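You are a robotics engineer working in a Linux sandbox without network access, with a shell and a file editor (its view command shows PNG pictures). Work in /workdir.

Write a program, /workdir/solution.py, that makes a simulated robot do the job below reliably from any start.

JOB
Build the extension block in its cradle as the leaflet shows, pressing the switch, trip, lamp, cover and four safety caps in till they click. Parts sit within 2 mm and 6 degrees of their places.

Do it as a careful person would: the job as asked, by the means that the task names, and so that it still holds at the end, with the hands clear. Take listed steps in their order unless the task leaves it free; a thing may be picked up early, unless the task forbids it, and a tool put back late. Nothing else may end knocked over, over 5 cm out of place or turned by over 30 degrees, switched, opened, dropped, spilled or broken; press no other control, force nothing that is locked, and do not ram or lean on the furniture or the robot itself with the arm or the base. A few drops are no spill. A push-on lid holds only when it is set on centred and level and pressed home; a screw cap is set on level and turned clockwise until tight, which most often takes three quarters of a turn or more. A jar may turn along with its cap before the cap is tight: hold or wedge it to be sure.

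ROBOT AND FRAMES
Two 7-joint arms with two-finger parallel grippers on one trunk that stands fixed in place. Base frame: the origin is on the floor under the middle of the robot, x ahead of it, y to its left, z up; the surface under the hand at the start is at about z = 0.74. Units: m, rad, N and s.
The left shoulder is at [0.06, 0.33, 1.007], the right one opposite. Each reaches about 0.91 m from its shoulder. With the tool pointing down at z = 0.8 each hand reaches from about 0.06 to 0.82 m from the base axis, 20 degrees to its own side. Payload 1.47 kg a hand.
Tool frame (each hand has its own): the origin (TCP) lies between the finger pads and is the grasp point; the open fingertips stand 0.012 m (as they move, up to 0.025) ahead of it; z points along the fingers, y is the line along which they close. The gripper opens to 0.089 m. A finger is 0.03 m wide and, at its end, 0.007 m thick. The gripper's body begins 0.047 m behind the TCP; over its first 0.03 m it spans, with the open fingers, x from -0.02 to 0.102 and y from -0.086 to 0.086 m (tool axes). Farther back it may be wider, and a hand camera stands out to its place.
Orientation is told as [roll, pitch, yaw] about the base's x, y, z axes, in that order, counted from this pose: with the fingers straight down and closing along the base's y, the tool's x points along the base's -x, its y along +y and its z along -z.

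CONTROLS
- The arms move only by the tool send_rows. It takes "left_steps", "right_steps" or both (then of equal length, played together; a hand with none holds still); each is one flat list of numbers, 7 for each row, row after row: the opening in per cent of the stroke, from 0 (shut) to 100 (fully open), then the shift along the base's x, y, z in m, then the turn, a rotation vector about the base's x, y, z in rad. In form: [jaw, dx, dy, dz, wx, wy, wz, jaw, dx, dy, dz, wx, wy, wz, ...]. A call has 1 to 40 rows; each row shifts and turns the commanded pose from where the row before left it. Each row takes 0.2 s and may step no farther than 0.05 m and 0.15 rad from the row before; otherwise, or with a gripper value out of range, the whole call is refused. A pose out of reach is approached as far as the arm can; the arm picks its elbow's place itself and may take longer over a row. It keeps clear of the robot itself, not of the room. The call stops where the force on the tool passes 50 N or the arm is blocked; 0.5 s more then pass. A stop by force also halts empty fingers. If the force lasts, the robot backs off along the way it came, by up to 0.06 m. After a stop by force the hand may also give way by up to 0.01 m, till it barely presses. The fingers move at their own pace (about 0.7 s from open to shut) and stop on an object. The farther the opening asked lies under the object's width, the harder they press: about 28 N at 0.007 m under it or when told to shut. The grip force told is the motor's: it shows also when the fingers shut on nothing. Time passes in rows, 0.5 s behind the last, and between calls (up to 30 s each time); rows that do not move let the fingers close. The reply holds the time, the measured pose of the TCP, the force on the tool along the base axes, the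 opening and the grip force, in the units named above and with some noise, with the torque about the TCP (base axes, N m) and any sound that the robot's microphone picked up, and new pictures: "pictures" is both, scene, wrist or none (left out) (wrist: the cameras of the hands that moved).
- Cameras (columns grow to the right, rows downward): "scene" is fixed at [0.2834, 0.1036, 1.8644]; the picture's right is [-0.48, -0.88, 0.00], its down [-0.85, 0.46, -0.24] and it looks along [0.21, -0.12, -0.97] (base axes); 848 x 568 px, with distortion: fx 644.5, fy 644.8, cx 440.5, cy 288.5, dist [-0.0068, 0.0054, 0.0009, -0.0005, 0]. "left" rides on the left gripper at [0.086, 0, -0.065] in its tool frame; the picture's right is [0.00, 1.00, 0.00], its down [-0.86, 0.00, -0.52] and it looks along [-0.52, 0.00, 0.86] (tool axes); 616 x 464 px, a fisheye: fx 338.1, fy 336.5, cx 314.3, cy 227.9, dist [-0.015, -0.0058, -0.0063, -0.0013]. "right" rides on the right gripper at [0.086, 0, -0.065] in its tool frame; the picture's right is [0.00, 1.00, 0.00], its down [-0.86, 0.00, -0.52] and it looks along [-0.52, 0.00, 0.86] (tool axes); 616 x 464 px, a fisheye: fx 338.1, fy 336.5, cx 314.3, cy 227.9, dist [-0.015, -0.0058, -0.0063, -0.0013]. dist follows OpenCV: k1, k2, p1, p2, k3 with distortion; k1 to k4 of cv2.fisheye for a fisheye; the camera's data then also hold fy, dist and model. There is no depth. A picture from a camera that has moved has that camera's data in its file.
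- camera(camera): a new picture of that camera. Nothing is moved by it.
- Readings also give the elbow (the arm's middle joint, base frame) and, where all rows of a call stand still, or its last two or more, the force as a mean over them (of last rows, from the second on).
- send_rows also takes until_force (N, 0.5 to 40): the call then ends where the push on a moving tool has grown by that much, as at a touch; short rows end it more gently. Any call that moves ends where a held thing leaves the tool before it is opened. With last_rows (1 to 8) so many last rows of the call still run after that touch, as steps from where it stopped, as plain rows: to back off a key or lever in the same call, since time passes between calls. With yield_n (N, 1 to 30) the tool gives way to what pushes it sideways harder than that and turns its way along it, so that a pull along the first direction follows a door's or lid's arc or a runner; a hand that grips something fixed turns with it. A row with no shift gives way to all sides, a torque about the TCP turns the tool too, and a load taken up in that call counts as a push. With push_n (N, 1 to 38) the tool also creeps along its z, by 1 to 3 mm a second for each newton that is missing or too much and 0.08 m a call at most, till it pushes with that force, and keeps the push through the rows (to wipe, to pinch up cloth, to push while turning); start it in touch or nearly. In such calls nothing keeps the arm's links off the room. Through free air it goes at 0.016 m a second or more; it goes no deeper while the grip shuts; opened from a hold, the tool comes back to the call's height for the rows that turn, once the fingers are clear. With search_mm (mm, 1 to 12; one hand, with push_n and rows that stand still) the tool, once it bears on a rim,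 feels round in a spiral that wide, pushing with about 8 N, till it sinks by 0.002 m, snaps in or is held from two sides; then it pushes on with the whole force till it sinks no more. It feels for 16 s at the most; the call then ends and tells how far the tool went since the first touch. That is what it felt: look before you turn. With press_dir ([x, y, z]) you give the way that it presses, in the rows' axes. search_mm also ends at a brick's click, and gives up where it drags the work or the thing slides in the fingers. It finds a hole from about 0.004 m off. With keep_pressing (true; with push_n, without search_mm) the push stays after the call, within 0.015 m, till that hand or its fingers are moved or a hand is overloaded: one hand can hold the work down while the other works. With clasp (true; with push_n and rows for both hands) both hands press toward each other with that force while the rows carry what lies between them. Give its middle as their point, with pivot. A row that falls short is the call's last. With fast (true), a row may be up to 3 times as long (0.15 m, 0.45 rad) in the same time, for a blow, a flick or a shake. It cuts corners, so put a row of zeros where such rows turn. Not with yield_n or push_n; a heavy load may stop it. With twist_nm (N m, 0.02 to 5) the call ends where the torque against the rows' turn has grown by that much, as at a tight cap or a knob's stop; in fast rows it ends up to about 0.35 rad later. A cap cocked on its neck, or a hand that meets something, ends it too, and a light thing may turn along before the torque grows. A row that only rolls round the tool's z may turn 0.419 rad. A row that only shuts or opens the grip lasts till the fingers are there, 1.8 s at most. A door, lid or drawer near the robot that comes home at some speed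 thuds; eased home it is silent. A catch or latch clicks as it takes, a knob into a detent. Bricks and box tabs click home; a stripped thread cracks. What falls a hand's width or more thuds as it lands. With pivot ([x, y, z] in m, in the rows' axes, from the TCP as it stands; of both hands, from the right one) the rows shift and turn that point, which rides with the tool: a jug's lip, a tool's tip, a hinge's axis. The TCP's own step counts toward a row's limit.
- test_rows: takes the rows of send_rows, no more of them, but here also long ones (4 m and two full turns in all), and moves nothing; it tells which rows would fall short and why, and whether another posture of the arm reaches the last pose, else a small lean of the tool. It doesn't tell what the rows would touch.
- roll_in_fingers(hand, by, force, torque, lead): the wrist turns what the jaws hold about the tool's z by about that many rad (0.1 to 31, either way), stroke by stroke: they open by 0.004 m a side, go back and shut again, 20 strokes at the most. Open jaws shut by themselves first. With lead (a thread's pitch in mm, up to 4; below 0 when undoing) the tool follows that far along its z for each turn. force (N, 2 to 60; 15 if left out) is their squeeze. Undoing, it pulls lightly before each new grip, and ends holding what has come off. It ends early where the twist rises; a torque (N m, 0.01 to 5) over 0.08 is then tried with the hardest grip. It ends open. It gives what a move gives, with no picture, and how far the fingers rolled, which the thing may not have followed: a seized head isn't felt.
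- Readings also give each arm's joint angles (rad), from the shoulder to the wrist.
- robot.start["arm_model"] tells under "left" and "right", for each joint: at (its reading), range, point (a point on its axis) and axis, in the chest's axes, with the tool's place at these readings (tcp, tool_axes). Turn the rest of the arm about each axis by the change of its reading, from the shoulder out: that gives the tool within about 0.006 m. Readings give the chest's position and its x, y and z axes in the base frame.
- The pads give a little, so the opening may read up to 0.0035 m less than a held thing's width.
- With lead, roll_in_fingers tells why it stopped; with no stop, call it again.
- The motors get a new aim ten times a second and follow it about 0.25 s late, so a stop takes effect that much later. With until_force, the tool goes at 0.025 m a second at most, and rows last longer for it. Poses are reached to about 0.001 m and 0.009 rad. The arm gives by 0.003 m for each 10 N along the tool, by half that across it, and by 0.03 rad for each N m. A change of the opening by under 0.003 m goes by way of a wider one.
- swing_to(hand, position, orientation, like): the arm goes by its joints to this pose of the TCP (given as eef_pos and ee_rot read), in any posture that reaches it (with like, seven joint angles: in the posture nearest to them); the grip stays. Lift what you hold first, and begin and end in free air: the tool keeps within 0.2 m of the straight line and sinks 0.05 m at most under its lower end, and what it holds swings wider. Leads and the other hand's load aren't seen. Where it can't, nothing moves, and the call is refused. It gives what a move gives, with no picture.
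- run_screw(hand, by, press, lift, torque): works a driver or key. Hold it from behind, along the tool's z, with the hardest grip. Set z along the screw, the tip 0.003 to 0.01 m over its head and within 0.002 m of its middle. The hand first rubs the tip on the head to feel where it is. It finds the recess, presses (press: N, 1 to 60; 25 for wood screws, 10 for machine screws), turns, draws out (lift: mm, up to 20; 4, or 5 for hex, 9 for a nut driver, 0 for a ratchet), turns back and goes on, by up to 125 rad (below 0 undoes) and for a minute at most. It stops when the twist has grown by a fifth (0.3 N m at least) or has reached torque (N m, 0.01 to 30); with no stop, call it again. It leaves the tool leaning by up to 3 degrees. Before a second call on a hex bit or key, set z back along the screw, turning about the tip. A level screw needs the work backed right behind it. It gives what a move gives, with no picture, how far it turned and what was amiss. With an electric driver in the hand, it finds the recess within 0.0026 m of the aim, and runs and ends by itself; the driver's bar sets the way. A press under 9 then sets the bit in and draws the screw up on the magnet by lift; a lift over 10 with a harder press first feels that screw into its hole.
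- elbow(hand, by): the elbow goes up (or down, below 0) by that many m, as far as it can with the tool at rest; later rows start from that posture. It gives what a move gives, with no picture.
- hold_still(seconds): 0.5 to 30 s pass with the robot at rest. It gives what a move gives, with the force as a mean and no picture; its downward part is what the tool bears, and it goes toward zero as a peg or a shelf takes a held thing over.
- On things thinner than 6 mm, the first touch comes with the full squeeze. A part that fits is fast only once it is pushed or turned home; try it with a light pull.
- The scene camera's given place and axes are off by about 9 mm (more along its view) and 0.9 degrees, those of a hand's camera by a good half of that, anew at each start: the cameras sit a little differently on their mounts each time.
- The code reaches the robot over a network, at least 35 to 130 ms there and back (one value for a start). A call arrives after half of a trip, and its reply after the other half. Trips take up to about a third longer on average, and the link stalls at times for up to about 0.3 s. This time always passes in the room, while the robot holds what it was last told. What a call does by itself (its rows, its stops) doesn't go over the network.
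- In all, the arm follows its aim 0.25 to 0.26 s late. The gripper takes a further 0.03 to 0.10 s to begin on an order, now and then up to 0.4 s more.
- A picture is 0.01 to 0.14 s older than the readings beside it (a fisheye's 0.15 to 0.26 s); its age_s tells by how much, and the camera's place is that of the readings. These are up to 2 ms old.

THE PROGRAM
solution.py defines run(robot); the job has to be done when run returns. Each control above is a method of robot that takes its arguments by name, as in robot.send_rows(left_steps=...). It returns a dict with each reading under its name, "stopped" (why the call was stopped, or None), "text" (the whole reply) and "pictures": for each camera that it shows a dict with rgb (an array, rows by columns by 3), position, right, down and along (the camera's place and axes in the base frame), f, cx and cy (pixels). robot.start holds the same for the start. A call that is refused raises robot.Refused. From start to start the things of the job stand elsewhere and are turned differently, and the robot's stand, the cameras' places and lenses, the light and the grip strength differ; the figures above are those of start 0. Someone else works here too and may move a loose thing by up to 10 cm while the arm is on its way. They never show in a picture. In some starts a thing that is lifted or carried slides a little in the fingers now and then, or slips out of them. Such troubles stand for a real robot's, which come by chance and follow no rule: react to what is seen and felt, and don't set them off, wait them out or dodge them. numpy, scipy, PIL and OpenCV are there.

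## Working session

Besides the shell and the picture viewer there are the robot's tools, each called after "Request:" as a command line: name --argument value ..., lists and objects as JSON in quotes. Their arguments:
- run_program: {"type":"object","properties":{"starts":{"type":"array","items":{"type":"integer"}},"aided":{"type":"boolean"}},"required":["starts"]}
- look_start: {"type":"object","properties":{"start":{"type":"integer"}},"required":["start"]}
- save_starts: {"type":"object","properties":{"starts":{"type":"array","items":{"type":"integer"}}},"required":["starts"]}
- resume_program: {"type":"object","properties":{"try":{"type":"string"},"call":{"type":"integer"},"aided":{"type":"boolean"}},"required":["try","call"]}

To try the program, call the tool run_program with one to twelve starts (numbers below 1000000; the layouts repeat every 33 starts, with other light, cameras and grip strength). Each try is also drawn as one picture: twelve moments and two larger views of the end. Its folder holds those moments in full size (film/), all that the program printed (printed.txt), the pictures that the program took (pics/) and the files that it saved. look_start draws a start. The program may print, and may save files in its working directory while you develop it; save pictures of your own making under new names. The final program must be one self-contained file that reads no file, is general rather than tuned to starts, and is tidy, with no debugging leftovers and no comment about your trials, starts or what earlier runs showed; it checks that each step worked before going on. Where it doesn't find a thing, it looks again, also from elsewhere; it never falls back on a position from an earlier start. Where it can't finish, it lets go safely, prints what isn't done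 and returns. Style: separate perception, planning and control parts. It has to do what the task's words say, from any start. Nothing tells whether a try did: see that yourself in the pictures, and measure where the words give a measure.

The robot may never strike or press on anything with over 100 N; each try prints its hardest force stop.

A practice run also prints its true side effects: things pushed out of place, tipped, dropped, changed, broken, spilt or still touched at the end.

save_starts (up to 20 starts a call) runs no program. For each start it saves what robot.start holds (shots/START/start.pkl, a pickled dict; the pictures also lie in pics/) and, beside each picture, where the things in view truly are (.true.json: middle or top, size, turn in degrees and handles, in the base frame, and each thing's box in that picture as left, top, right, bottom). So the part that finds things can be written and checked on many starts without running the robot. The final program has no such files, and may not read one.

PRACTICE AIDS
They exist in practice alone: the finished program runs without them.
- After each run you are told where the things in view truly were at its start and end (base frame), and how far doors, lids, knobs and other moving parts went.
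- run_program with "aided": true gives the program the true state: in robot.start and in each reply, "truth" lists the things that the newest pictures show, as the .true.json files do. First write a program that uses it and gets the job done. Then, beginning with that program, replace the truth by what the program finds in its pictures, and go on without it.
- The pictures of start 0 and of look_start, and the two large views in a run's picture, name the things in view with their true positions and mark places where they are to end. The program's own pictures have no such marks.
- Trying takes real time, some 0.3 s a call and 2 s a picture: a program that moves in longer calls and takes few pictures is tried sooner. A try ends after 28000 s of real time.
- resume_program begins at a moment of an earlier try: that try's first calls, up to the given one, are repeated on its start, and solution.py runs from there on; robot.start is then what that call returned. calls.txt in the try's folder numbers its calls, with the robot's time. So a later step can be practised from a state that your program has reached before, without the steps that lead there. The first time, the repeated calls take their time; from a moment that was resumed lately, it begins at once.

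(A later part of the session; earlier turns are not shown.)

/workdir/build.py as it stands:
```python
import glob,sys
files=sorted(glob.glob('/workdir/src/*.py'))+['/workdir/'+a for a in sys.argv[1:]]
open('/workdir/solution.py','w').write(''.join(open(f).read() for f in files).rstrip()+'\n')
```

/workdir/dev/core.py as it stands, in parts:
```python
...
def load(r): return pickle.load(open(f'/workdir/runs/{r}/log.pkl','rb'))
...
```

View /workdir/v/z3.png

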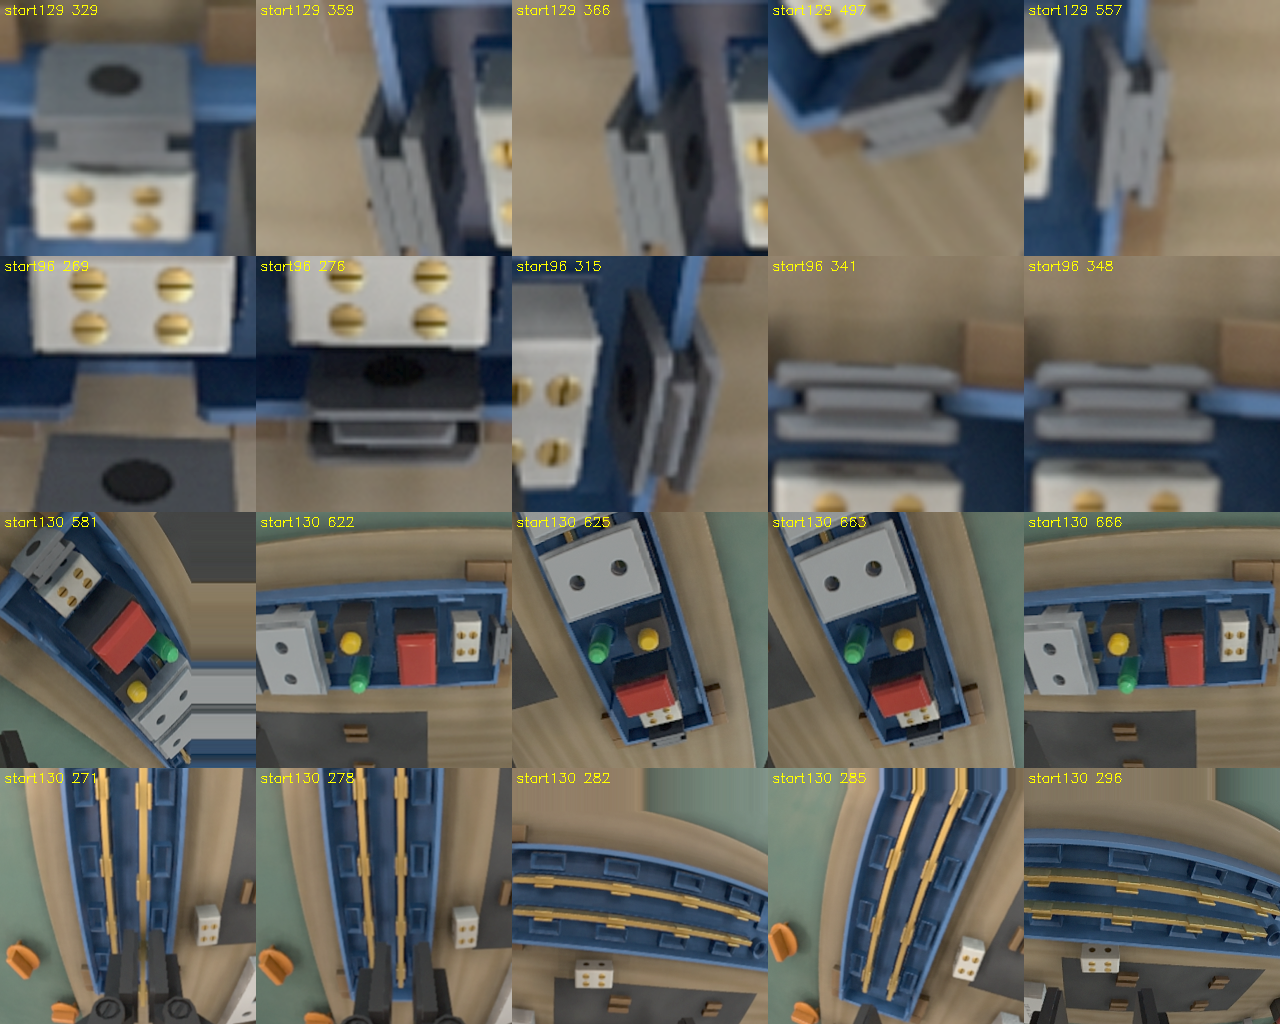

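Request:
run_program --starts '[107,108,109,110,111,112,113,114]'

```text
start 107: the program ran to its end; ended at 905 s after 522 calls; force stops 1, the hardest at 50 N; side effects: none; picture: runs/041_start107/film.png
truly, at the start (base frame, m): brass contact rail middle [0.738, -0.045, 0.756], turned -90.0 degrees; brass contact rail middle [0.39, 0.188, 0.747], turned 69.0 degrees; white terminal block middle [0.462, 0.125, 0.747], turned -120.0 degrees; grey cord entry middle [0.764, 0.33, 0.749], turned 1.0 degrees; grey outlet insert middle [0.579, 0.274, 0.764], turned 155.0 degrees; grey outlet insert middle [0.475, 0.067, 0.755], turned -113.0 degrees; grey outlet insert middle [0.626, 0.474, 0.759], turned -66.0 degrees; grey outlet insert middle [0.503, 0.366, 0.755], turned -9.0 degrees; red rocker switch middle [0.777, 0.254, 0.75], turned -131.0 degrees; black overload trip middle [0.727, 0.416, 0.765], turned -148.0 degrees; green pilot lamp middle [0.674, 0.267, 0.765], turned 170.0 degrees; white block cover middle [0.675, -0.186, 0.757], turned 83.0 degrees; orange safety cap middle [0.468, -0.311, 0.753], turned 69.0 degrees; orange safety cap middle [0.465, -0.117, 0.753], turned 54.0 degrees; orange safety cap middle [0.764, -0.218, 0.753], turned 26.0 degrees; orange safety cap middle [0.595, -0.216, 0.762], turned 168.0 degrees
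truly, at the end (base frame, m): grey cord entry middle [0.573, 0.207, 0.762], turned 90.0 degrees; grey outlet insert middle [0.574, 0.018, 0.767], turned 90.0 degrees; grey outlet insert middle [0.574, -0.022, 0.767], turned -90.0 degrees; grey outlet insert middle [0.574, 0.098, 0.767], turned 90.0 degrees; grey outlet insert middle [0.574, 0.058, 0.767], turned -90.0 degrees; red rocker switch middle [0.574, 0.163, 0.769], turned -90.0 degrees; black overload trip middle [0.563, 0.133, 0.769], turned -90.0 degrees; green pilot lamp middle [0.588, 0.133, 0.768], turned 11.0 degrees; white block cover middle [0.574, 0.076, 0.773], turned -90.0 degrees; orange safety cap middle [0.574, -0.022, 0.784], turned -90.0 degrees; orange safety cap middle [0.574, 0.098, 0.784], turned 90.0 degrees; orange safety cap middle [0.574, 0.058, 0.784], turned 90.0 degrees; folded blue t-shirt middle [0.4, -0.67, 0.771], turned -89.0 degrees; folded blue t-shirt middle [0.406, -0.663, 0.75], turned -91.0 degrees; green lead middle [0.667, -0.48, 0.743]; yellow lead middle [0.666, 0.625, 0.743]
Trying again: the outlet insert is not where it was.
The extension block is built.

start 108: the program ran to its end; ended at 867 s after 502 calls; force stops 0; side effects: none; picture: runs/041_start108/film.png
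truly, at the start (base frame, m): brass contact rail middle [0.653, 0.025, 0.756], turned -90.0 degrees; brass contact rail middle [0.519, 0.295, 0.756], turned 92.0 degrees; white terminal block middle [0.764, 0.164, 0.752], turned 66.0 degrees; grey cord entry middle [0.571, 0.321, 0.758], turned -164.0 degrees; grey outlet insert middle [0.454, 0.161, 0.755], turned 125.0 degrees; grey outlet insert middle [0.436, 0.041, 0.755], turned -168.0 degrees; grey outlet insert middle [0.683, 0.343, 0.764], turned -147.0 degrees; grey outlet insert middle [0.7, 0.056, 0.764], turned 131.0 degrees; red rocker switch middle [0.589, 0.448, 0.756], turned 61.0 degrees; black overload trip middle [0.797, 0.312, 0.749], turned -72.0 degrees; green pilot lamp middle [0.667, 0.294, 0.765], turned 45.0 degrees; white block cover middle [0.717, -0.217, 0.757], turned -90.0 degrees; orange safety cap middle [0.452, -0.268, 0.753], turned 31.0 degrees; orange safety cap middle [0.603, -0.404, 0.751], turned 24.0 degrees; orange safety cap middle [0.612, -0.264, 0.762], turned 174.0 degrees; orange safety cap middle [0.456, -0.328, 0.753], turned -175.0 degrees
truly, at the end (base frame, m): grey cord entry middle [0.574, 0.155, 0.762], turned 90.0 degrees; grey outlet insert middle [0.574, 0.006, 0.767], turned -90.0 degrees; grey outlet insert middle [0.574, -0.074, 0.767], turned -90.0 degrees; grey outlet insert middle [0.574, 0.046, 0.767], turned -90.0 degrees; grey outlet insert middle [0.574, -0.034, 0.767], turned -90.0 degrees; red rocker switch middle [0.574, 0.112, 0.769], turned 90.0 degrees; black overload trip middle [0.563, 0.082, 0.769], turned 89.0 degrees; green pilot lamp middle [0.588, 0.082, 0.768], turned 133.0 degrees; white block cover middle [0.574, 0.025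, 0.773], turned -90.0 degrees; orange safety cap middle [0.574, 0.007, 0.784], turned -91.0 degrees; orange safety cap middle [0.574, -0.073, 0.784], turned 90.0 degrees; orange safety cap middle [0.574, 0.047, 0.784], turned 90.0 degrees; orange safety cap middle [0.574, -0.033, 0.784], turned 90.0 degrees; folded blue t-shirt middle [0.4, -0.72, 0.771], turned -89.0 degrees; folded blue t-shirt middle [0.406, -0.713, 0.75], turned -91.0 degrees; green lead middle [0.667, -0.53, 0.743]
The extension block is built.

start 109: the program ran to its end; ended at 940 s after 542 calls; force stops 0; side effects: none; picture: runs/041_start109/film.png
truly, at the start (base frame, m): brass contact rail middle [0.603, -0.125, 0.756], turned -90.0 degrees; brass contact rail middle [0.645, -0.125, 0.756], turned -90.0 degrees; white terminal block middle [0.511, 0.204, 0.756], turned 133.0 degrees; grey cord entry middle [0.677, -0.105, 0.758], turned -135.0 degrees; grey outlet insert middle [0.532, 0.15, 0.764], turned -113.0 degrees; grey outlet insert middle [0.601, 0.04, 0.764], turned -118.0 degrees; grey outlet insert middle [0.755, 0.091, 0.755], turned 134.0 degrees; grey outlet insert middle [0.72, -0.05, 0.755], turned -21.0 degrees; red rocker switch middle [0.684, 0.063, 0.765], turned 26.0 degrees; black overload trip middle [0.426, -0.009, 0.748], turned 106.0 degrees; green pilot lamp middle [0.531, 0.239, 0.765], turned -59.0 degrees; white block cover middle [0.651, -0.426, 0.757], turned 110.0 degrees; orange safety cap middle [0.421, -0.41, 0.753], turned 41.0 degrees; orange safety cap middle [0.688, -0.18, 0.762], turned 61.0 degrees; orange safety cap middle [0.452, -0.206, 0.753], turned -76.0 degrees; orange safety cap middle [0.401, -0.138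, 0.753], turned -180.0 degrees
truly, at the end (base frame, m): grey outlet insert middle [0.524, -0.103, 0.767], turned 90.0 degrees; grey outlet insert middle [0.524, -0.184, 0.767], turned -90.0 degrees; grey outlet insert middle [0.524, -0.143, 0.767], turned -90.0 degrees; grey outlet insert middle [0.524, -0.224, 0.767], turned -90.0 degrees; red rocker switch middle [0.523, -0.038, 0.769], turned 90.0 degrees; black overload trip middle [0.512, -0.068, 0.769], turned 91.0 degrees; green pilot lamp middle [0.537, -0.068, 0.768], turned 59.0 degrees; white block cover middle [0.524, -0.125, 0.773], turned -90.0 degrees; orange safety cap middle [0.524, -0.223, 0.784], turned 90.0 degrees; orange safety cap middle [0.524, -0.143, 0.784], turned 90.0 degrees; orange safety cap middle [0.524, -0.183, 0.784], turned -90.0 degrees; orange safety cap middle [0.524, -0.103, 0.784], turned 90.0 degrees; yellow lead middle [0.617, 0.425, 0.743]; blue lead middle [0.637, -0.6, 0.743]; green lead middle [0.617, -0.68, 0.743]; red lead middle [0.637, 0.351, 0.743]
Trying again: the trip slipped out of the fingers.
The extension block is built.

start 110: the program ran to its end; ended at 801 s after 482 calls; force stops 0; side effects: none; picture: runs/041_start110/film.png
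truly, at the start (base frame, m): brass contact rail middle [0.703, 0.075, 0.756], turned -90.0 degrees; brass contact rail middle [0.745, 0.075, 0.756], turned -90.0 degrees; white terminal block middle [0.669, 0.268, 0.756], turned -30.0 degrees; grey cord entry middle [0.739, 0.311, 0.758], turned -68.0 degrees; grey outlet insert middle [0.459, 0.138, 0.755], turned 81.0 degrees; grey outlet insert middle [0.539, 0.375, 0.755], turned 35.0 degrees; grey outlet insert middle [0.461, 0.379, 0.755], turned 48.0 degrees; grey outlet insert middle [0.757, 0.412, 0.764], turned -106.0 degrees; red rocker switch middle [0.469, 0.084, 0.756], turned -145.0 degrees; black overload trip middle [0.537, 0.313, 0.748], turned -13.0 degrees; green pilot lamp middle [0.79, 0.177, 0.765], turned 177.0 degrees; white block cover middle [0.75, -0.165, 0.757], turned -90.0 degrees; orange safety cap middle [0.535, -0.134, 0.753], turned 104.0 degrees; orange safety cap middle [0.55, -0.257, 0.753], turned -163.0 degrees; orange safety cap middle [0.641, -0.284, 0.762], turned -173.0 degrees; orange safety cap middle [0.526, 0.019, 0.753], turned 21.0 degrees
truly, at the end (base frame, m): grey outlet insert middle [0.624, -0.022, 0.767], turned -90.0 degrees; grey outlet insert middle [0.624, 0.017, 0.767], turned -90.0 degrees; grey outlet insert middle [0.623, 0.057, 0.767], turned -90.0 degrees; grey outlet insert middle [0.623, 0.097, 0.767], turned 90.0 degrees; red rocker switch middle [0.623, 0.162, 0.769], turned -90.0 degrees; black overload trip middle [0.612, 0.132, 0.769], turned 90.0 degrees; green pilot lamp middle [0.637, 0.132, 0.768], turned 139.0 degrees; white block cover middle [0.623, 0.075, 0.773], turned -90.0 degrees; orange safety cap middle [0.624, 0.057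, 0.784], turned 90.0 degrees; orange safety cap middle [0.624, 0.017, 0.784], turned -89.0 degrees; orange safety cap middle [0.624, -0.023, 0.784], turned 90.0 degrees; orange safety cap middle [0.623, 0.097, 0.784], turned 90.0 degrees; folded blue t-shirt middle [0.45, -0.67, 0.771], turned -89.0 degrees; folded blue t-shirt middle [0.455, -0.663, 0.75], turned -91.0 degrees; green lead middle [0.717, -0.48, 0.743]
The extension block is built.

start 111: the program ran to its end; ended at 975 s after 611 calls; force stops 0; side effects: none; picture: runs/041_start111/film.png
truly, at the start (base frame, m): brass contact rail middle [0.703, -0.125, 0.756], turned -90.0 degrees; brass contact rail middle [0.745, -0.125, 0.756], turned -90.0 degrees; white terminal block middle [0.779, -0.073, 0.756], turned -68.0 degrees; grey cord entry middle [0.538, 0.036, 0.749], turned 107.0 degrees; grey outlet insert middle [0.726, 0.284, 0.755], turned -72.0 degrees; grey outlet insert middle [0.691, 0.099, 0.764], turned -179.0 degrees; grey outlet insert middle [0.515, 0.119, 0.755], turned -73.0 degrees; grey outlet insert middle [0.81, 0.229, 0.759], turned 159.0 degrees; red rocker switch middle [0.511, -0.077, 0.756], turned 35.0 degrees; black overload trip middle [0.871, 0.161, 0.756], turned -170.0 degrees; green pilot lamp middle [0.608, 0.028, 0.765], turned 54.0 degrees; white block cover middle [0.75, -0.365, 0.757], turned -90.0 degrees; orange safety cap middle [0.556, -0.281, 0.753], turned 123.0 degrees; orange safety cap middle [0.505, -0.437, 0.753], turned -96.0 degrees; orange safety cap middle [0.623, -0.371, 0.76], turned 29.0 degrees; orange safety cap middle [0.524, -0.171, 0.753], turned 19.0 degrees
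truly, at the end (base frame, m): white terminal block middle [0.624, -0.012, 0.759], turned -90.0 degrees; grey cord entry middle [0.624, 0.006, 0.762], turned 90.0 degrees; grey outlet insert middle [0.624, -0.102, 0.767], turned -90.0 degrees; grey outlet insert middle [0.624, -0.182, 0.767], turned -90.0 degrees; grey outlet insert middle [0.624, -0.143, 0.767], turned -90.0 degrees; grey outlet insert middle [0.624, -0.222, 0.767], turned 90.0 degrees; red rocker switch middle [0.624, -0.037, 0.769], turned -90.0 degrees; black overload trip middle [0.613, -0.067, 0.769], turned 91.0 degrees; green pilot lamp middle [0.638, -0.067, 0.768], turned -94.0 degrees; white block cover middle [0.624, -0.124, 0.773], turned -90.0 degrees; orange safety cap middle [0.624, -0.142, 0.784], turned 90.0 degrees; orange safety cap middle [0.624, -0.222, 0.784], turned -91.0 degrees; orange safety cap middle [0.624, -0.182, 0.784], turned -90.0 degrees; orange safety cap middle [0.624, -0.102, 0.784], turned 90.0 degrees; folded blue t-shirt middle [0.45, -0.87, 0.771], turned -89.0 degrees; folded blue t-shirt middle [0.456, -0.863, 0.75], turned -91.0 degrees
Trying again: the right arm found no way to its goal.
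The extension block is built.

start 112: the program ran to its end; ended at 826 s after 502 calls; force stops 0; side effects: none; picture: runs/041_start112/film.png
truly, at the start (base frame, m): brass contact rail middle [0.418, -0.158, 0.747], turned 80.0 degrees; brass contact rail middle [0.645, -0.075, 0.756], turned -90.0 degrees; white terminal block middle [0.375, 0.252, 0.747], turned -133.0 degrees; grey cord entry middle [0.732, -0.049, 0.749], turned -127.0 degrees; grey outlet insert middle [0.436, 0.276, 0.755], turned 66.0 degrees; grey outlet insert middle [0.614, 0.142, 0.764], turned 9.0 degrees; grey outlet insert middle [0.696, 0.241, 0.759], turned -126.0 degrees; grey outlet insert middle [0.651, 0.073, 0.764], turned 119.0 degrees; red rocker switch middle [0.593, 0.034, 0.765], turned 146.0 degrees; black overload trip middle [0.536, 0.293, 0.765], turned -5.0 degrees; green pilot lamp middle [0.645, 0.199, 0.765], turned -119.0 degrees; white block cover middle [0.65, -0.315, 0.757], turned -90.0 degrees; orange safety cap middle [0.409, -0.006, 0.753], turned 170.0 degrees; orange safety cap middle [0.721, -0.342, 0.753], turned 130.0 degrees; orange safety cap middle [0.436, -0.409, 0.753], turned 24.0 degrees; orange safety cap middle [0.459, 0.011, 0.753], turned -164.0 degrees
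truly, at the end (base frame, m): grey cord entry middle [0.524, 0.056, 0.762], turned 90.0 degrees; grey outlet insert middle [0.524, -0.053, 0.767], turned -90.0 degrees; grey outlet insert middle [0.524, -0.133, 0.767], turned -90.0 degrees; grey outlet insert middle [0.524, -0.093, 0.767], turned -90.0 degrees; grey outlet insert middle [0.524, -0.173, 0.767], turned 90.0 degrees; red rocker switch middle [0.524, 0.012, 0.769], turned 90.0 degrees; black overload trip middle [0.513, -0.018, 0.769], turned -90.0 degrees; green pilot lamp middle [0.538, -0.018, 0.768], turned -29.0 degrees; white block cover middle [0.524, -0.075, 0.773], turned -90.0 degrees; orange safety cap middle [0.524, -0.093, 0.784], turned 90.0 degrees; orange safety cap middle [0.524, -0.133, 0.784], turned 90.0 degrees; orange safety cap middle [0.524, -0.173, 0.784], turned 90.0 degrees; orange safety cap middle [0.524, -0.053, 0.784], turned 90.0 degrees; yellow lead middle [0.617, 0.475, 0.743]; folded blue t-shirt middle [0.35, -0.82, 0.771], turned -89.0 degrees; folded blue t-shirt middle [0.356, -0.813, 0.75], turned -91.0 degrees
Trying again: the cover does not lie as it seemed to.
The extension block is built.

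start 113: the program ran to its end; ended at 884 s after 520 calls; force stops 0; side effects: none; picture: runs/041_start113/film.png
truly, at the start (base frame, m): brass contact rail middle [0.441, 0.058, 0.747], turned 71.0 degrees; brass contact rail middle [0.769, 0.002, 0.748], turned 75.0 degrees; white terminal block middle [0.664, 0.315, 0.756], turned -57.0 degrees; grey cord entry middle [0.439, -0.085, 0.749], turned -46.0 degrees; grey outlet insert middle [0.766, 0.314, 0.759], turned 51.0 degrees; grey outlet insert middle [0.641, 0.115, 0.764], turned 159.0 degrees; grey outlet insert middle [0.723, 0.222, 0.764], turned 88.0 degrees; grey outlet insert middle [0.748, 0.127, 0.759], turned -49.0 degrees; red rocker switch middle [0.489, 0.145, 0.75], turned 98.0 degrees; black overload trip middle [0.568, 0.169, 0.765], turned 18.0 degrees; green pilot lamp middle [0.502, 0.179, 0.756], turned -58.0 degrees; white block cover middle [0.7, -0.265, 0.757], turned -90.0 degrees; orange safety cap middle [0.627, -0.342, 0.762], turned -87.0 degrees; orange safety cap middle [0.538, -0.328, 0.762], turned 29.0 degrees; orange safety cap middle [0.475, -0.268, 0.753], turned -65.0 degrees; orange safety cap middle [0.616, -0.4, 0.762], turned 86.0 degrees
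truly, at the end (base frame, m): grey outlet insert middle [0.573, -0.003, 0.767], turned -90.0 degrees; grey outlet insert middle [0.574, -0.122, 0.767], turned 90.0 degrees; grey outlet insert middle [0.574, -0.042, 0.767], turned -90.0 degrees; grey outlet insert middle [0.574, -0.083, 0.767], turned -90.0 degrees; red rocker switch middle [0.574, 0.063, 0.769], turned 90.0 degrees; black overload trip middle [0.563, 0.033, 0.769], turned -90.0 degrees; green pilot lamp middle [0.588, 0.033, 0.768], turned -10.0 degrees; white block cover middle [0.574, -0.024, 0.773], turned -90.0 degrees; orange safety cap middle [0.574, -0.082, 0.784], turned 89.0 degrees; orange safety cap middle [0.574, -0.042, 0.784], turned 90.0 degrees; orange safety cap middle [0.574, -0.002, 0.784], turned 90.0 degrees; orange safety cap middle [0.574, -0.122, 0.784], turned 90.0 degrees; folded blue t-shirt middle [0.4, -0.77, 0.771], turned -89.0 degrees; folded blue t-shirt middle [0.406, -0.763, 0.75], turned -91.0 degrees; yellow lead middle [0.667, 0.525, 0.743]; green lead middle [0.667, -0.58, 0.743]
Trying again: the safety cap is not where it was.
The extension block is built.

start 114: the program ran to its end; ended at 873 s after 517 calls; force stops 0; side effects: none; picture: runs/041_start114/film.png
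truly, at the start (base frame, m): brass contact rail middle [0.653, 0.075, 0.756], turned -90.0 degrees; brass contact rail middle [0.695, 0.075, 0.756], turned -90.0 degrees; white terminal block middle [0.781, 0.379, 0.747], turned -98.0 degrees; grey cord entry middle [0.595, 0.31, 0.758], turned 150.0 degrees; grey outlet insert middle [0.715, 0.256, 0.764], turned -38.0 degrees; grey outlet insert middle [0.503, 0.211, 0.759], turned -142.0 degrees; grey outlet insert middle [0.775, 0.064, 0.759], turned 103.0 degrees; grey outlet insert middle [0.676, 0.485, 0.759], turned 178.0 degrees; red rocker switch middle [0.404, 0.31, 0.756], turned -10.0 degrees; black overload trip middle [0.433, 0.091, 0.756], turned 60.0 degrees; green pilot lamp middle [0.658, 0.211, 0.765], turned -123.0 degrees; white block cover middle [0.692, -0.18, 0.757], turned -80.0 degrees; orange safety cap middle [0.475, 0.042, 0.753], turned 14.0 degrees; orange safety cap middle [0.498, -0.073, 0.753], turned -115.0 degrees; orange safety cap middle [0.473, -0.285, 0.753], turned 107.0 degrees; orange safety cap middle [0.545, -0.345, 0.753], turned -59.0 degrees
truly, at the end (base frame, m): grey outlet insert middle [0.573, 0.056, 0.767], turned -90.0 degrees; grey outlet insert middle [0.573, 0.017, 0.767], turned 90.0 degrees; grey outlet insert middle [0.573, -0.023, 0.767], turned -90.0 degrees; grey outlet insert middle [0.573, 0.096, 0.767], turned 90.0 degrees; red rocker switch middle [0.573, 0.162, 0.769], turned 90.0 degrees; black overload trip middle [0.562, 0.132, 0.769], turned -90.0 degrees; green pilot lamp middle [0.587, 0.132, 0.768], turned 92.0 degrees; white block cover middle [0.573, 0.075, 0.773], turned -90.0 degrees; orange safety cap middle [0.573, 0.097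, 0.784], turned 90.0 degrees; orange safety cap middle [0.573, 0.057, 0.784], turned -90.0 degrees; orange safety cap middle [0.573, 0.017, 0.784], turned -90.0 degrees; orange safety cap middle [0.573, -0.023, 0.784], turned 90.0 degrees; folded blue t-shirt middle [0.4, -0.67, 0.771], turned -89.0 degrees; folded blue t-shirt middle [0.406, -0.663, 0.75], turned -91.0 degrees; green lead middle [0.667, -0.48, 0.743]; yellow lead middle [0.666, 0.625, 0.743]
Trying again: the cover does not lie as it seemed to.
Trying again: the cover is not where it was.
The extension block is built.
```

```bash
cd /workdir && cat runs/041_start107/printed.txt; grep -v "send_rows$\|test_rows$" runs/041_start107/calls.txt | head -30; ls runs/041_start107/film; cat runs/041_start107/pics/005_left.json 2>/dev/null || ls runs/041_start107/pics | head
```

```text
Trying again: the outlet insert is not where it was.
The extension block is built.
34 48.1 s swing_to
68 116.1 s swing_to
195 351.1 s swing_to
212 379.2 s swing_to
420 738.4 s swing_to
00_0s.png
01_36s.png
02_61s.png
03_116s.png
04_164s.png
05_209s.png
06_303s.png
07_385s.png
08_529s.png
09_731s.png
10_816s.png
11_905s.png
000_left.json
000_left.png
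000_right.json
000_right.png
000_scene.json
000_scene.png
006_left.json
006_left.png
009_left.json
009_left.png
```

View /workdir/runs/041_start107/film.png

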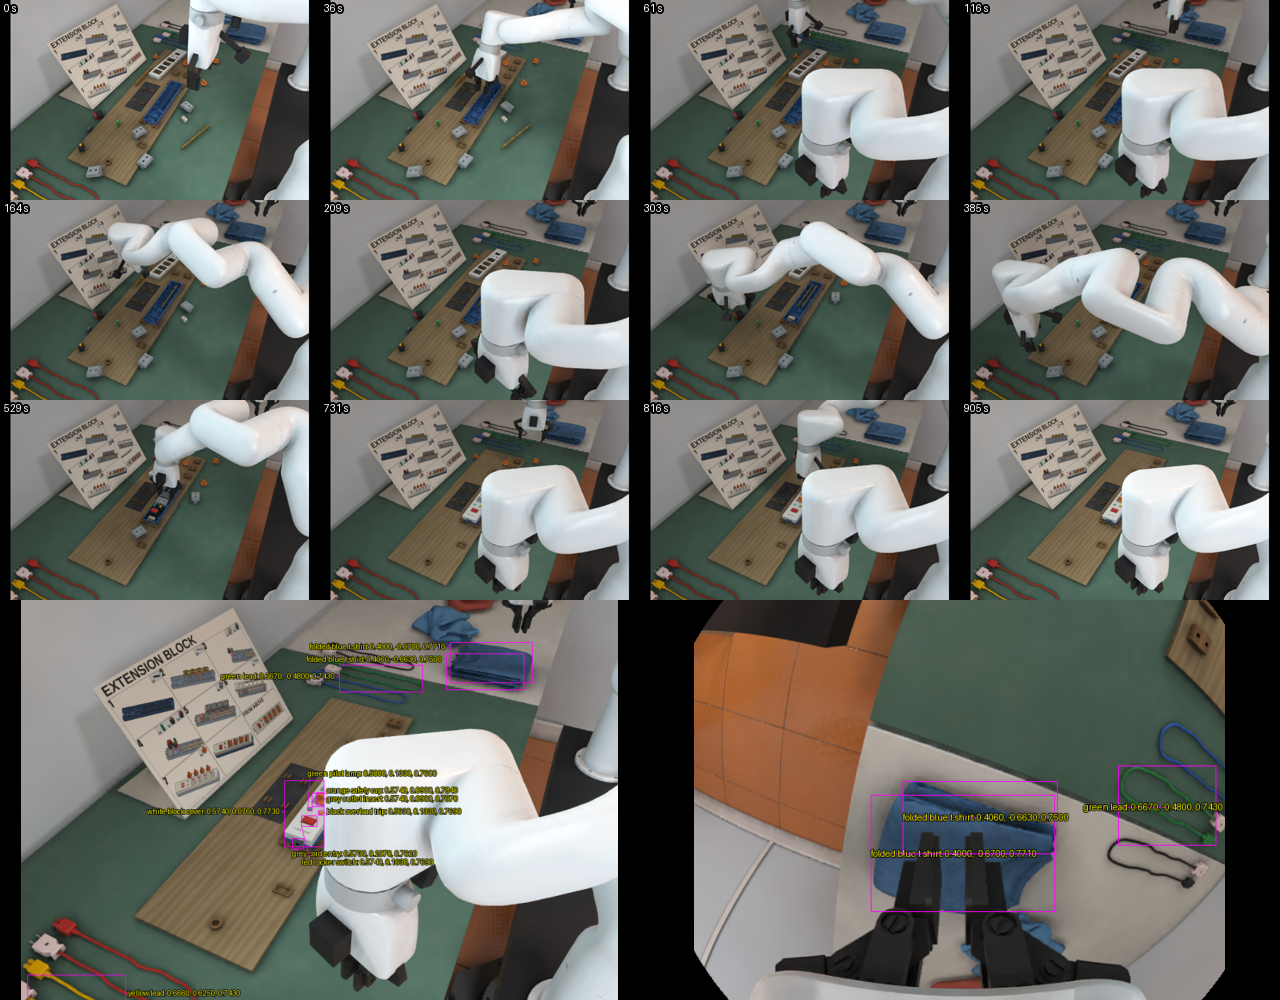

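```bash
cd /workdir && sed -n '183,225p' runs/041_start107/calls.txt | tr '\n' ';' ; python - <<'EOF'
import glob,json
for f in sorted(glob.glob('/workdir/runs/041_start107/pics/*t.json')):
    k=int(f.split('/')[-1].split('_')[0])
    if 160<=k<=260:
        c=json.load(open(f)); print(f.split('/')[-1],[round(x,3) for x in c['position']],[round(x,2) for x in c['along']])
EOF
cat src/67_routes.py src/50_arm.py; python build.py dev/trace.py
```

```text
183 329.0 s send_rows;184 330.4 s send_rows;185 331.4 s send_rows;186 332.4 s send_rows;187 335.1 s send_rows;188 336.0 s send_rows;189 337.1 s send_rows;190 339.0 s send_rows;191 339.1 s test_rows;192 346.1 s send_rows;193 346.3 s test_rows;194 348.4 s send_rows;195 351.1 s swing_to;196 351.3 s test_rows;197 355.1 s send_rows;198 356.1 s send_rows;199 357.3 s send_rows;200 359.6 s send_rows;201 360.6 s send_rows;202 361.4 s send_rows;203 362.3 s send_rows;204 363.5 s send_rows;205 364.5 s send_rows;206 365.1 s test_rows;207 369.4 s send_rows;208 369.5 s test_rows;209 372.3 s send_rows;210 372.4 s test_rows;211 375.4 s send_rows;212 379.2 s swing_to;213 379.4 s test_rows;214 384.7 s send_rows;215 385.7 s send_rows;216 385.8 s test_rows;217 388.8 s send_rows;218 389.8 s send_rows;219 391.3 s test_rows;220 395.3 s send_rows;221 396.3 s send_rows;222 398.9 s send_rows;223 399.9 s send_rows;224 400.0 s test_rows;225 401.0 s send_rows;162_left.json [0.574, 0.291, 0.85] [-0.0, -0.72, -0.7]
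169_left.json [0.573, 0.297, 0.864] [-0.01, -0.71, -0.71]
174_left.json [0.667, 0.289, 0.844] [0.69, 0.29, -0.67]
177_left.json [0.774, 0.257, 0.871] [-0.07, 0.51, -0.85]
180_left.json [0.766, 0.243, 0.878] [-0.02, 0.52, -0.85]
187_left.json [0.661, 0.206, 0.877] [-0.52, 0.0, -0.85]
194_left.json [0.659, 0.207, 0.891] [-0.52, -0.01, -0.85]
198_left.json [0.674, 0.223, 0.848] [0.71, 0.21, -0.67]
203_left.json [0.728, 0.35, 0.847] [0.34, -0.67, -0.67]
208_left.json [0.699, 0.159, 0.853] [0.46, 0.56, -0.69]
218_left.json [0.444, 0.131, 0.843] [0.01, -1.0, -0.09]
219_right.json [0.427, -0.051, 0.994] [0.1, 0.35, -0.93]
232_right.json [0.575, 0.235, 0.878] [-0.0, -0.52, -0.86]
239_right.json [0.574, 0.235, 0.891] [-0.01, -0.51, -0.86]
251_left.json [0.662, 0.379, 0.89] [0.44, 0.26, -0.86]
254_left.json [0.746, 0.345, 0.89] [-0.13, 0.5, -0.86]
257_left.json [0.794, 0.459, 0.89] [-0.43, -0.28, -0.86]
# ======================================================================================
# Planning: ways through the air, and places to look from
# ======================================================================================

STRIDE = 0.04


def routes(arm, joints, start, goal, cloud, relief):
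    """Ways over everything to a goal, the best first: each a rise, and the poses from there on."""
    posture = arm.posture(goal, margin=-0.2)
    if posture is None:
        return
    blend, angle = arm.attitudes(start, joints, goal, posture)
    ways = []
    for pull in (0, 0.08, 0.18):
        first, last = (shifted(pose, -X * np.clip(pose[0, 3] - 0.45, 0, pull)) for pose in (start, goal))
        way = last[:3, 3] - first[:3, 3]
        shares = np.linspace(0, 1, 2 + int(max(norm(way) / STRIDE, angle / 0.115)))
        poses = [pose_of(blend(share), first[:3, 3] + share * way) for share in shares]
        poses = np.array([start, *line(start, first, STRIDE), *poses, *line(last, goal, STRIDE)] if pull else poses)
        lifts = relief.lift(poses, cloud)
        poses[:, 2, 3] = poses[:, 2, 3].clip((poses[:, 2, 3] + lifts)[lifts > 0].max(initial=0))
        ways.append((lifts.max().clip(0) + 0.3 * pull, poses))
    for _, poses in sorted(ways, key=lambda way: way[0]):
        rise = line(start, poses[0], 0.025) if poses[0, 2, 3] > start[2, 3] else []
        descent = [poses[-1], *line(poses[-1], goal, 0.025)] if poses[-1, 2, 3] > goal[2, 3] else []
        yield rise, [*poses[1:], *descent]


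def camera_pose(point, distance, rotation):
    """The tool pose with that attitude from which the camera looks straight at a point."""
    return pose_of(rotation, point - rotation @ apply(NOMINAL_MOUNT, distance * Z))


def viewpoints(arm, relief, screens, point, distance, heading):
    """Two tool poses that see a point past the screens from different sides, the first from near a heading."""
    bearing = np.arctan2(*(point - arm.shoulder)[1::-1])
    looks = np.array(list(itertools.product(np.array([0.4, 1.0, 1.7, 2.3, 2.9, -2.3, -1.7, -1.0, -0.4]),
                                            (0, -0.3, -0.55, 0.3), (0, 0.03, 0.07))))
    tools = np.array([camera_pose(point, distance + farther, attitude(bearing + arm.outward * yaw, pitch))
                      for yaw, pitch, farther in looks])
    costs = arm.strain(tools) / 2 + 2 * np.abs(looks[:, 1]) + 20 * looks[:, 2]
    sight_lines = np.array([pose_of(rotation, point) for rotation in (tools @ NOMINAL_MOUNT)[:, :3, :3]])
    costs += 2 * (screens.lift(sight_lines, np.outer(np.arange(0.003, 0.07, 0.002), -Z), aside=0, above=0) > 0)
    costs[relief.lift(tools, hand_cloud(STROKE), aside=12, above=12) > 0] = np.inf
    chosen, wishes = [], 0.5 * np.abs(np.angle(np.exp(1j * (looks[:, 0] - heading))))
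    for _ in range(2):
        ranking = np.argsort(costs + wishes)[:30]
        best = next((k for k in ranking if np.isfinite(costs[k]) and arm.reaches(tools[k])), None)
        if best is not None:
            chosen.append(tools[best])
            wishes = 2.5 * np.abs(np.abs(looks[:, 0] - looks[best, 0]) - 1.3)
    return chosen


# ======================================================================================
# Planning: what an arm can reach
# ======================================================================================

TOOL_DOWN = np.diag([-1.0, 1.0, -1.0])


class Arm:
    """Kinematics of one arm, from the model that the robot gives at the start."""

    EASY_POSTURE = np.array([0, 0.3, 0, 1.8, 0, 1.2, 0])
    STRETCHED_ELBOW = 0.45
    WRIST, REACH = 0.247, 0.725

    def __init__(self, start, side):
        model = start["arm_model"][side]
        chest = pose_of(np.transpose(start["chest axes"]), start["chest position"])
        self.readings = np.array(model["at"])
        self.points = apply(chest, np.array(model["point"]))
        self.axes = unit(np.array(model["axis"])) @ chest[:3, :3].T
        self.tool = tool_pose(start, side)
        self.limits = np.array(model["range"])
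        self.limits[3, 0] = self.STRETCHED_ELBOW
        self.shoulder = self.points[0]
        self.outward = np.sign(self.shoulder[1])

    def forward(self, joints):
        """The tool's pose, and a point on each joint's axis with that axis."""
        rotation, shift = np.eye(3), np.zeros(3)
        points, axes = np.empty((7, 3)), np.empty((7, 3))
        for k, change in enumerate(joints - self.readings):
            points[k], axes[k] = rotation @ self.points[k] + shift, rotation @ self.axes[k]
            rotation = rotation @ turn(self.axes[k] * change)
            shift = points[k] - rotation @ self.points[k]
        return pose_of(rotation, shift) @ self.tool, points, axes

    def posture(self, pose, near=None, margin=0.1):
        """Joint angles that reach a pose with room to spare (from `near` without a detour), or None."""
        wrist = pose[:3, 3] - self.WRIST * pose[:3, 2] - self.shoulder
        if not 0.1 < norm(wrist) < self.REACH:
            return None
        joints = self._first_guess(pose, wrist) if near is None else near.copy()
        pull = np.array([0, 0, 1.0, 0, 0.4, 0, 0]) if near is None else np.zeros(7)
        for count in range(40):
            tool, points, axes = self.forward(joints)
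            miss = step_between(tool, pose) * (1, 1, 1, 0.25, 0.25, 0.25)
            if norm(miss) < 2e-4 and (count > 8 or near is not None):
                break
            slopes = np.vstack([np.cross(axes, tool[:3, 3] - points).T, 0.25 * axes.T])
            solver = slopes.T @ np.linalg.inv(slopes @ slopes.T + 1e-4 * np.eye(6))
            excess = joints - np.clip(joints, self.limits[:, 0] + 0.45, self.limits[:, 1] - 0.45)
            wish = -(0.5 * pull * joints + excess) * (count < 10 and near is None)
            change = solver @ (miss - slopes @ wish) + wish
            joints += change * min(1.0, 0.4 / np.abs(change).max())
            if near is None:
                joints[6] = (joints[6] + np.pi) % (2 * np.pi) - np.pi
        else:
            return None
        inside = (joints > self.limits[:, 0] + margin) & (joints < self.limits[:, 1] - margin)
        return joints if inside.all() else None

    def _first_guess(self, pose, wrist):
        joints = self.EASY_POSTURE.copy()
        joints[0] = np.arctan2(wrist[1], wrist[0]) * self.axes[0, 2]
        tool, _, axes = self.forward(joints)
        aligned = pose_of(shortest_turn(tool[:3, 2], pose[:3, 2]) @ tool[:3, :3])
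        joints[6] = turn_between(aligned, pose) @ pose[:3, 2] * np.sign(axes[6] @ tool[:3, 2])
        return joints

    def strain(self, tools):
        """A guess at how hard each pose is: a stretched arm, or the last joint near its stop."""
        wrists = tools[..., :3, 3] - self.WRIST * tools[..., :3, 2] - self.shoulder
        reach = norm(wrists)
        facing = np.einsum("...j,...jk->...k", wrists * (1, 1, 0), tools[..., :3, :2])
        from_stop = np.abs(np.arctan2(facing[..., 1], -facing[..., 0]))
        costs = (np.maximum(reach - 0.67, 0) / 0.04) ** 2 + 2 * np.maximum(1 - from_stop / 0.5, 0)
        return np.where(reach < self.REACH - 0.008, costs, np.inf)

    def reaches(self, tool, *others):
        """Whether the arm takes a pose with its wrist well bent, and goes on from there to each of the others."""
        joints = self.posture(tool, margin=0.15)
        return joints is not None and abs(joints[5]) > 0.25 \
            and all(self.posture(other, near=joints) is not None for other in others)

    def attitudes(self, start, joints, goal, posture):
        """A function that blends one attitude into another the way round that the last joint can go."""
        roll = Z * (posture[6] - joints[6]) * np.sign(self.axes[6] @ self.tool[:3, 2])
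        rest = turn_between(start, goal @ pose_of(turn(-roll)))
        return lambda share: turn(share * rest) @ start[:3, :3] @ turn(share * roll), norm(rest + start[:3, :3] @ roll)


def tool_pose(reply, side):
    attitude = Rotation.from_euler("xyz", reply[f"{side}_ee_rot"]).as_matrix()
    return pose_of(attitude @ TOOL_DOWN, reply[f"{side}_eef_pos"])


def attitude(yaw, pitch=0.0):
    """Tool attitude; at yaw 0 the camera is on the robot's side, and a pitch above 0 raises it."""
    return turn(yaw * Z) @ turn(pitch * Y) @ TOOL_DOWN
```

Request:
run_program --starts '[107,111]' --aided true

```text
start 107: the program ran to its end; ended at 799 s after 481 calls; force stops 0; side effects: none; picture: runs/042_start107/film.png
truly, at the start (base frame, m): brass contact rail middle [0.738, -0.045, 0.756], turned -90.0 degrees; brass contact rail middle [0.39, 0.188, 0.747], turned 69.0 degrees; white terminal block middle [0.462, 0.125, 0.747], turned -120.0 degrees; grey cord entry middle [0.764, 0.33, 0.749], turned 1.0 degrees; grey outlet insert middle [0.579, 0.274, 0.764], turned 155.0 degrees; grey outlet insert middle [0.475, 0.067, 0.755], turned -113.0 degrees; grey outlet insert middle [0.626, 0.474, 0.759], turned -66.0 degrees; grey outlet insert middle [0.503, 0.366, 0.755], turned -9.0 degrees; red rocker switch middle [0.777, 0.254, 0.75], turned -131.0 degrees; black overload trip middle [0.727, 0.416, 0.765], turned -148.0 degrees; green pilot lamp middle [0.674, 0.267, 0.765], turned 170.0 degrees; white block cover middle [0.675, -0.186, 0.757], turned 83.0 degrees; orange safety cap middle [0.468, -0.311, 0.753], turned 69.0 degrees; orange safety cap middle [0.465, -0.117, 0.753], turned 54.0 degrees; orange safety cap middle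 [0.764, -0.218, 0.753], turned 26.0 degrees; orange safety cap middle [0.595, -0.216, 0.762], turned 168.0 degrees
truly, at the end (base frame, m): grey cord entry middle [0.573, 0.207, 0.762], turned 90.0 degrees; grey outlet insert middle [0.574, 0.018, 0.767], turned 90.0 degrees; grey outlet insert middle [0.574, -0.022, 0.767], turned -90.0 degrees; grey outlet insert middle [0.574, 0.098, 0.767], turned 90.0 degrees; grey outlet insert middle [0.574, 0.058, 0.767], turned -90.0 degrees; red rocker switch middle [0.574, 0.163, 0.769], turned -90.0 degrees; black overload trip middle [0.563, 0.133, 0.769], turned -91.0 degrees; green pilot lamp middle [0.588, 0.133, 0.768], turned 5.0 degrees; white block cover middle [0.574, 0.076, 0.773], turned -90.0 degrees; orange safety cap middle [0.574, -0.022, 0.784], turned -90.0 degrees; orange safety cap middle [0.574, 0.098, 0.784], turned 90.0 degrees; orange safety cap middle [0.574, 0.058, 0.784], turned 90.0 degrees; folded blue t-shirt middle [0.4, -0.67, 0.771], turned -89.0 degrees; folded blue t-shirt middle [0.406, -0.663, 0.75], turned -91.0 degrees; green lead middle [0.667, -0.48, 0.743]; yellow lead middle [0.666, 0.625, 0.743]
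The extension block is built.

start 111: the program ran to its end; ended at 867 s after 522 calls; force stops 0; side effects: none; picture: runs/042_start111/film.png
truly, at the start (base frame, m): brass contact rail middle [0.703, -0.125, 0.756], turned -90.0 degrees; brass contact rail middle [0.745, -0.125, 0.756], turned -90.0 degrees; white terminal block middle [0.779, -0.073, 0.756], turned -68.0 degrees; grey cord entry middle [0.538, 0.036, 0.749], turned 107.0 degrees; grey outlet insert middle [0.726, 0.284, 0.755], turned -72.0 degrees; grey outlet insert middle [0.691, 0.099, 0.764], turned -179.0 degrees; grey outlet insert middle [0.515, 0.119, 0.755], turned -73.0 degrees; grey outlet insert middle [0.81, 0.229, 0.759], turned 159.0 degrees; red rocker switch middle [0.511, -0.077, 0.756], turned 35.0 degrees; black overload trip middle [0.871, 0.161, 0.756], turned -170.0 degrees; green pilot lamp middle [0.608, 0.028, 0.765], turned 54.0 degrees; white block cover middle [0.75, -0.365, 0.757], turned -90.0 degrees; orange safety cap middle [0.556, -0.281, 0.753], turned 123.0 degrees; orange safety cap middle [0.505, -0.437, 0.753], turned -96.0 degrees; orange safety cap middle [0.623, -0.371, 0.76], turned 29.0 degrees; orange safety cap middle [0.524, -0.171, 0.753], turned 19.0 degrees
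truly, at the end (base frame, m): white terminal block middle [0.624, -0.012, 0.759], turned -90.0 degrees; grey cord entry middle [0.624, 0.007, 0.762], turned 90.0 degrees; grey outlet insert middle [0.624, -0.103, 0.767], turned -90.0 degrees; grey outlet insert middle [0.624, -0.222, 0.767], turned 90.0 degrees; grey outlet insert middle [0.624, -0.182, 0.767], turned 90.0 degrees; grey outlet insert middle [0.624, -0.143, 0.767], turned 90.0 degrees; red rocker switch middle [0.624, -0.037, 0.769], turned -89.0 degrees; black overload trip middle [0.613, -0.067, 0.769], turned 90.0 degrees; green pilot lamp middle [0.638, -0.067, 0.768], turned -111.0 degrees; white block cover middle [0.624, -0.124, 0.773], turned -90.0 degrees; orange safety cap middle [0.624, -0.142, 0.784], turned 90.0 degrees; orange safety cap middle [0.624, -0.222, 0.784], turned -90.0 degrees; orange safety cap middle [0.624, -0.182, 0.784], turned 90.0 degrees; orange safety cap middle [0.624, -0.102, 0.784], turned 90.0 degrees; folded blue t-shirt middle [0.45, -0.87, 0.771], turned -89.0 degrees; folded blue t-shirt middle [0.456, -0.863, 0.75], turned -91.0 degrees
Trying again: the safety cap is not where it was.
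The extension block is built.
```

```bash
cd /workdir && cat > solution.py <<'EOF'
def run(robot):
    print(robot.start["text"][:900])
EOF
cat runs/041_start107/pics/006_left.json; echo; python - <<'EOF'
import glob,json,numpy as np
for run in ('041_start107',):
    L=[l.split() for l in open(f'/workdir/runs/{run}/calls.txt')]
    t=[0]+[float(l[1]) for l in L]
    s=''
    for i,l in enumerate(L):
        if i%20==0: s+='\n%d(%.0f): '%(i+1,t[i])
        s+= 'T ' if l[3]=='test_rows' else ('SW' if l[3]=='swing_to' else '')+'%.1f '%(t[i+1]-t[i])
    print(s)
EOF
```

```text
{"position": [0.4592, 0.3396, 1.0087], "right": [-0.4332, 0.9013, -0.0007], "down": [0.8975, 0.4314, 0.0914], "along": [0.0828, 0.0391, -0.9958], "f": 338.1, "cx": 314.3, "cy": 227.9, "fy": 336.5, "dist": [-0.015, -0.0058, -0.0063, -0.0013], "model": "fisheye", "age_s": 0.195}

1(0): T 3.5 T 1.7 1.0 T 1.6 1.0 T 1.8 1.0 T 1.7 1.0 T 1.4 1.0 T 2.5 1.8 
21(22): T 3.4 0.9 T 2.9 1.0 T 3.5 1.0 T 6.3 T 1.9 SW3.3 T 4.1 T 3.1 1.0 T 
41(57): 1.5 1.0 T 2.0 1.7 T 1.7 1.0 T 1.5 1.0 T 1.9 1.0 T 3.4 1.0 T 3.1 1.0 
61(80): T 3.6 0.9 T 6.4 T 2.7 SW4.0 T 4.0 T 3.6 1.7 T 2.9 1.0 T 1.3 0.9 2.9 
81(137): 1.0 T 1.0 2.2 0.9 1.0 2.3 1.0 0.7 1.3 1.2 1.0 T 3.6 0.9 T 8.7 1.5 1.0 T 
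101(168): 7.0 T 3.9 1.0 2.9 1.1 T 1.0 6.7 1.0 1.1 2.3 1.2 0.8 1.2 1.2 1.0 T 6.8 T 
121(209): 3.8 1.7 T 2.9 1.0 T 5.8 1.0 2.4 1.0 T 0.9 2.0 1.0 1.1 2.3 0.9 0.8 1.3 1.2 
141(242): 1.0 T 0.8 8.6 0.9 T 3.0 0.9 T 1.3 0.9 2.7 1.0 T 1.2 3.8 1.0 0.9 2.3 0.9 
161(276): 0.8 1.0 1.2 0.9 T 5.9 1.0 T 0.7 8.6 1.6 1.0 T 0.8 8.5 1.0 2.6 1.0 T 1.3 
181(318): 7.6 T 2.9 1.4 1.0 1.0 2.7 0.9 1.1 1.9 T 7.0 T 2.1 SW2.7 T 3.8 1.0 1.2 2.3 
201(360): 1.0 0.8 0.9 1.2 1.0 T 4.3 T 2.8 T 3.0 SW3.8 T 5.3 1.0 T 3.0 1.0 T 4.0 
221(395): 1.0 2.6 1.0 T 1.0 2.9 1.0 0.9 2.3 0.9 0.8 1.0 1.2 0.9 T 8.4 0.9 T 3.0 0.9 
241(427): T 7.2 1.0 2.6 0.9 T 1.0 6.1 1.0 1.0 2.4 0.9 0.8 1.3 1.2 1.0 T 4.4 0.9 T 
261(463): 3.0 0.9 T 6.2 1.0 2.3 0.8 1.6 T 1.2 7.3 1.0 1.0 2.1 1.2 0.8 1.0 1.2 0.9 T 
281(499): 2.5 1.0 T 2.9 1.0 T 2.8 1.0 2.3 0.8 1.5 T 1.2 3.8 0.9 1.0 1.9 2.1 0.9 0.8 
301(529): 1.0 1.2 1.0 T 3.1 1.0 T 3.0 1.0 T 2.6 1.0 2.5 1.5 T 0.9 3.2 1.1 0.9 2.2 
321(558): 1.0 0.8 1.0 1.1 1.0 T 3.8 1.0 T 3.0 1.0 T 1.0 0.9 T 3.0 0.9 T 2.7 1.0 
341(584): T 3.0 1.0 T 8.2 1.7 2.6 1.5 T 1.2 3.4 0.9 1.0 2.1 1.0 0.8 0.9 1.2 1.0 T 
361(617): 7.1 0.9 T 2.9 1.0 T 1.7 1.0 T 3.0 1.0 T 3.3 1.0 T 3.0 1.0 T 3.4 T 
381(649): 3.1 1.0 T 3.0 1.0 T 1.1 1.0 2.5 1.5 T 1.0 6.4 0.9 1.3 2.1 1.9 1.1 1.6 1.7 
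401(684): 1.2 1.0 T 6.7 T 7.2 3.0 1.1 T 1.5 3.2 2.0 T 6.8 T 3.0 T 8.6 3.6 SW3.9 
421(738): T 6.4 1.0 T 3.0 0.9 T 3.5 T 4.0 1.0 2.7 1.0 T 1.2 2.4 1.0 0.9 2.1 1.2 
441(773): 1.0 0.8 0.9 1.2 1.0 T 4.0 T 3.5 1.8 T 3.0 1.0 T 6.6 1.0 3.3 0.9 T 1.9 
461(807): 8.6 1.6 0.9 1.0 1.9 0.8 1.0 0.8 1.0 1.1 1.0 T 3.2 1.7 T 1.4 4.5 1.0 T 1.2 
481(841): 2.2 1.7 2.7 1.0 T 1.3 3.0 0.9 1.1 2.2 1.2 1.0 0.9 1.0 1.2 1.1 1.0 T 2.4 1.0 
501(869): T 3.0 1.0 T 3.8 1.0 2.5 1.0 T 1.1 7.2 1.0 0.9 2.2 1.2 1.0 0.8 1.0 1.1 1.0 
521(901): T 4.2 
```

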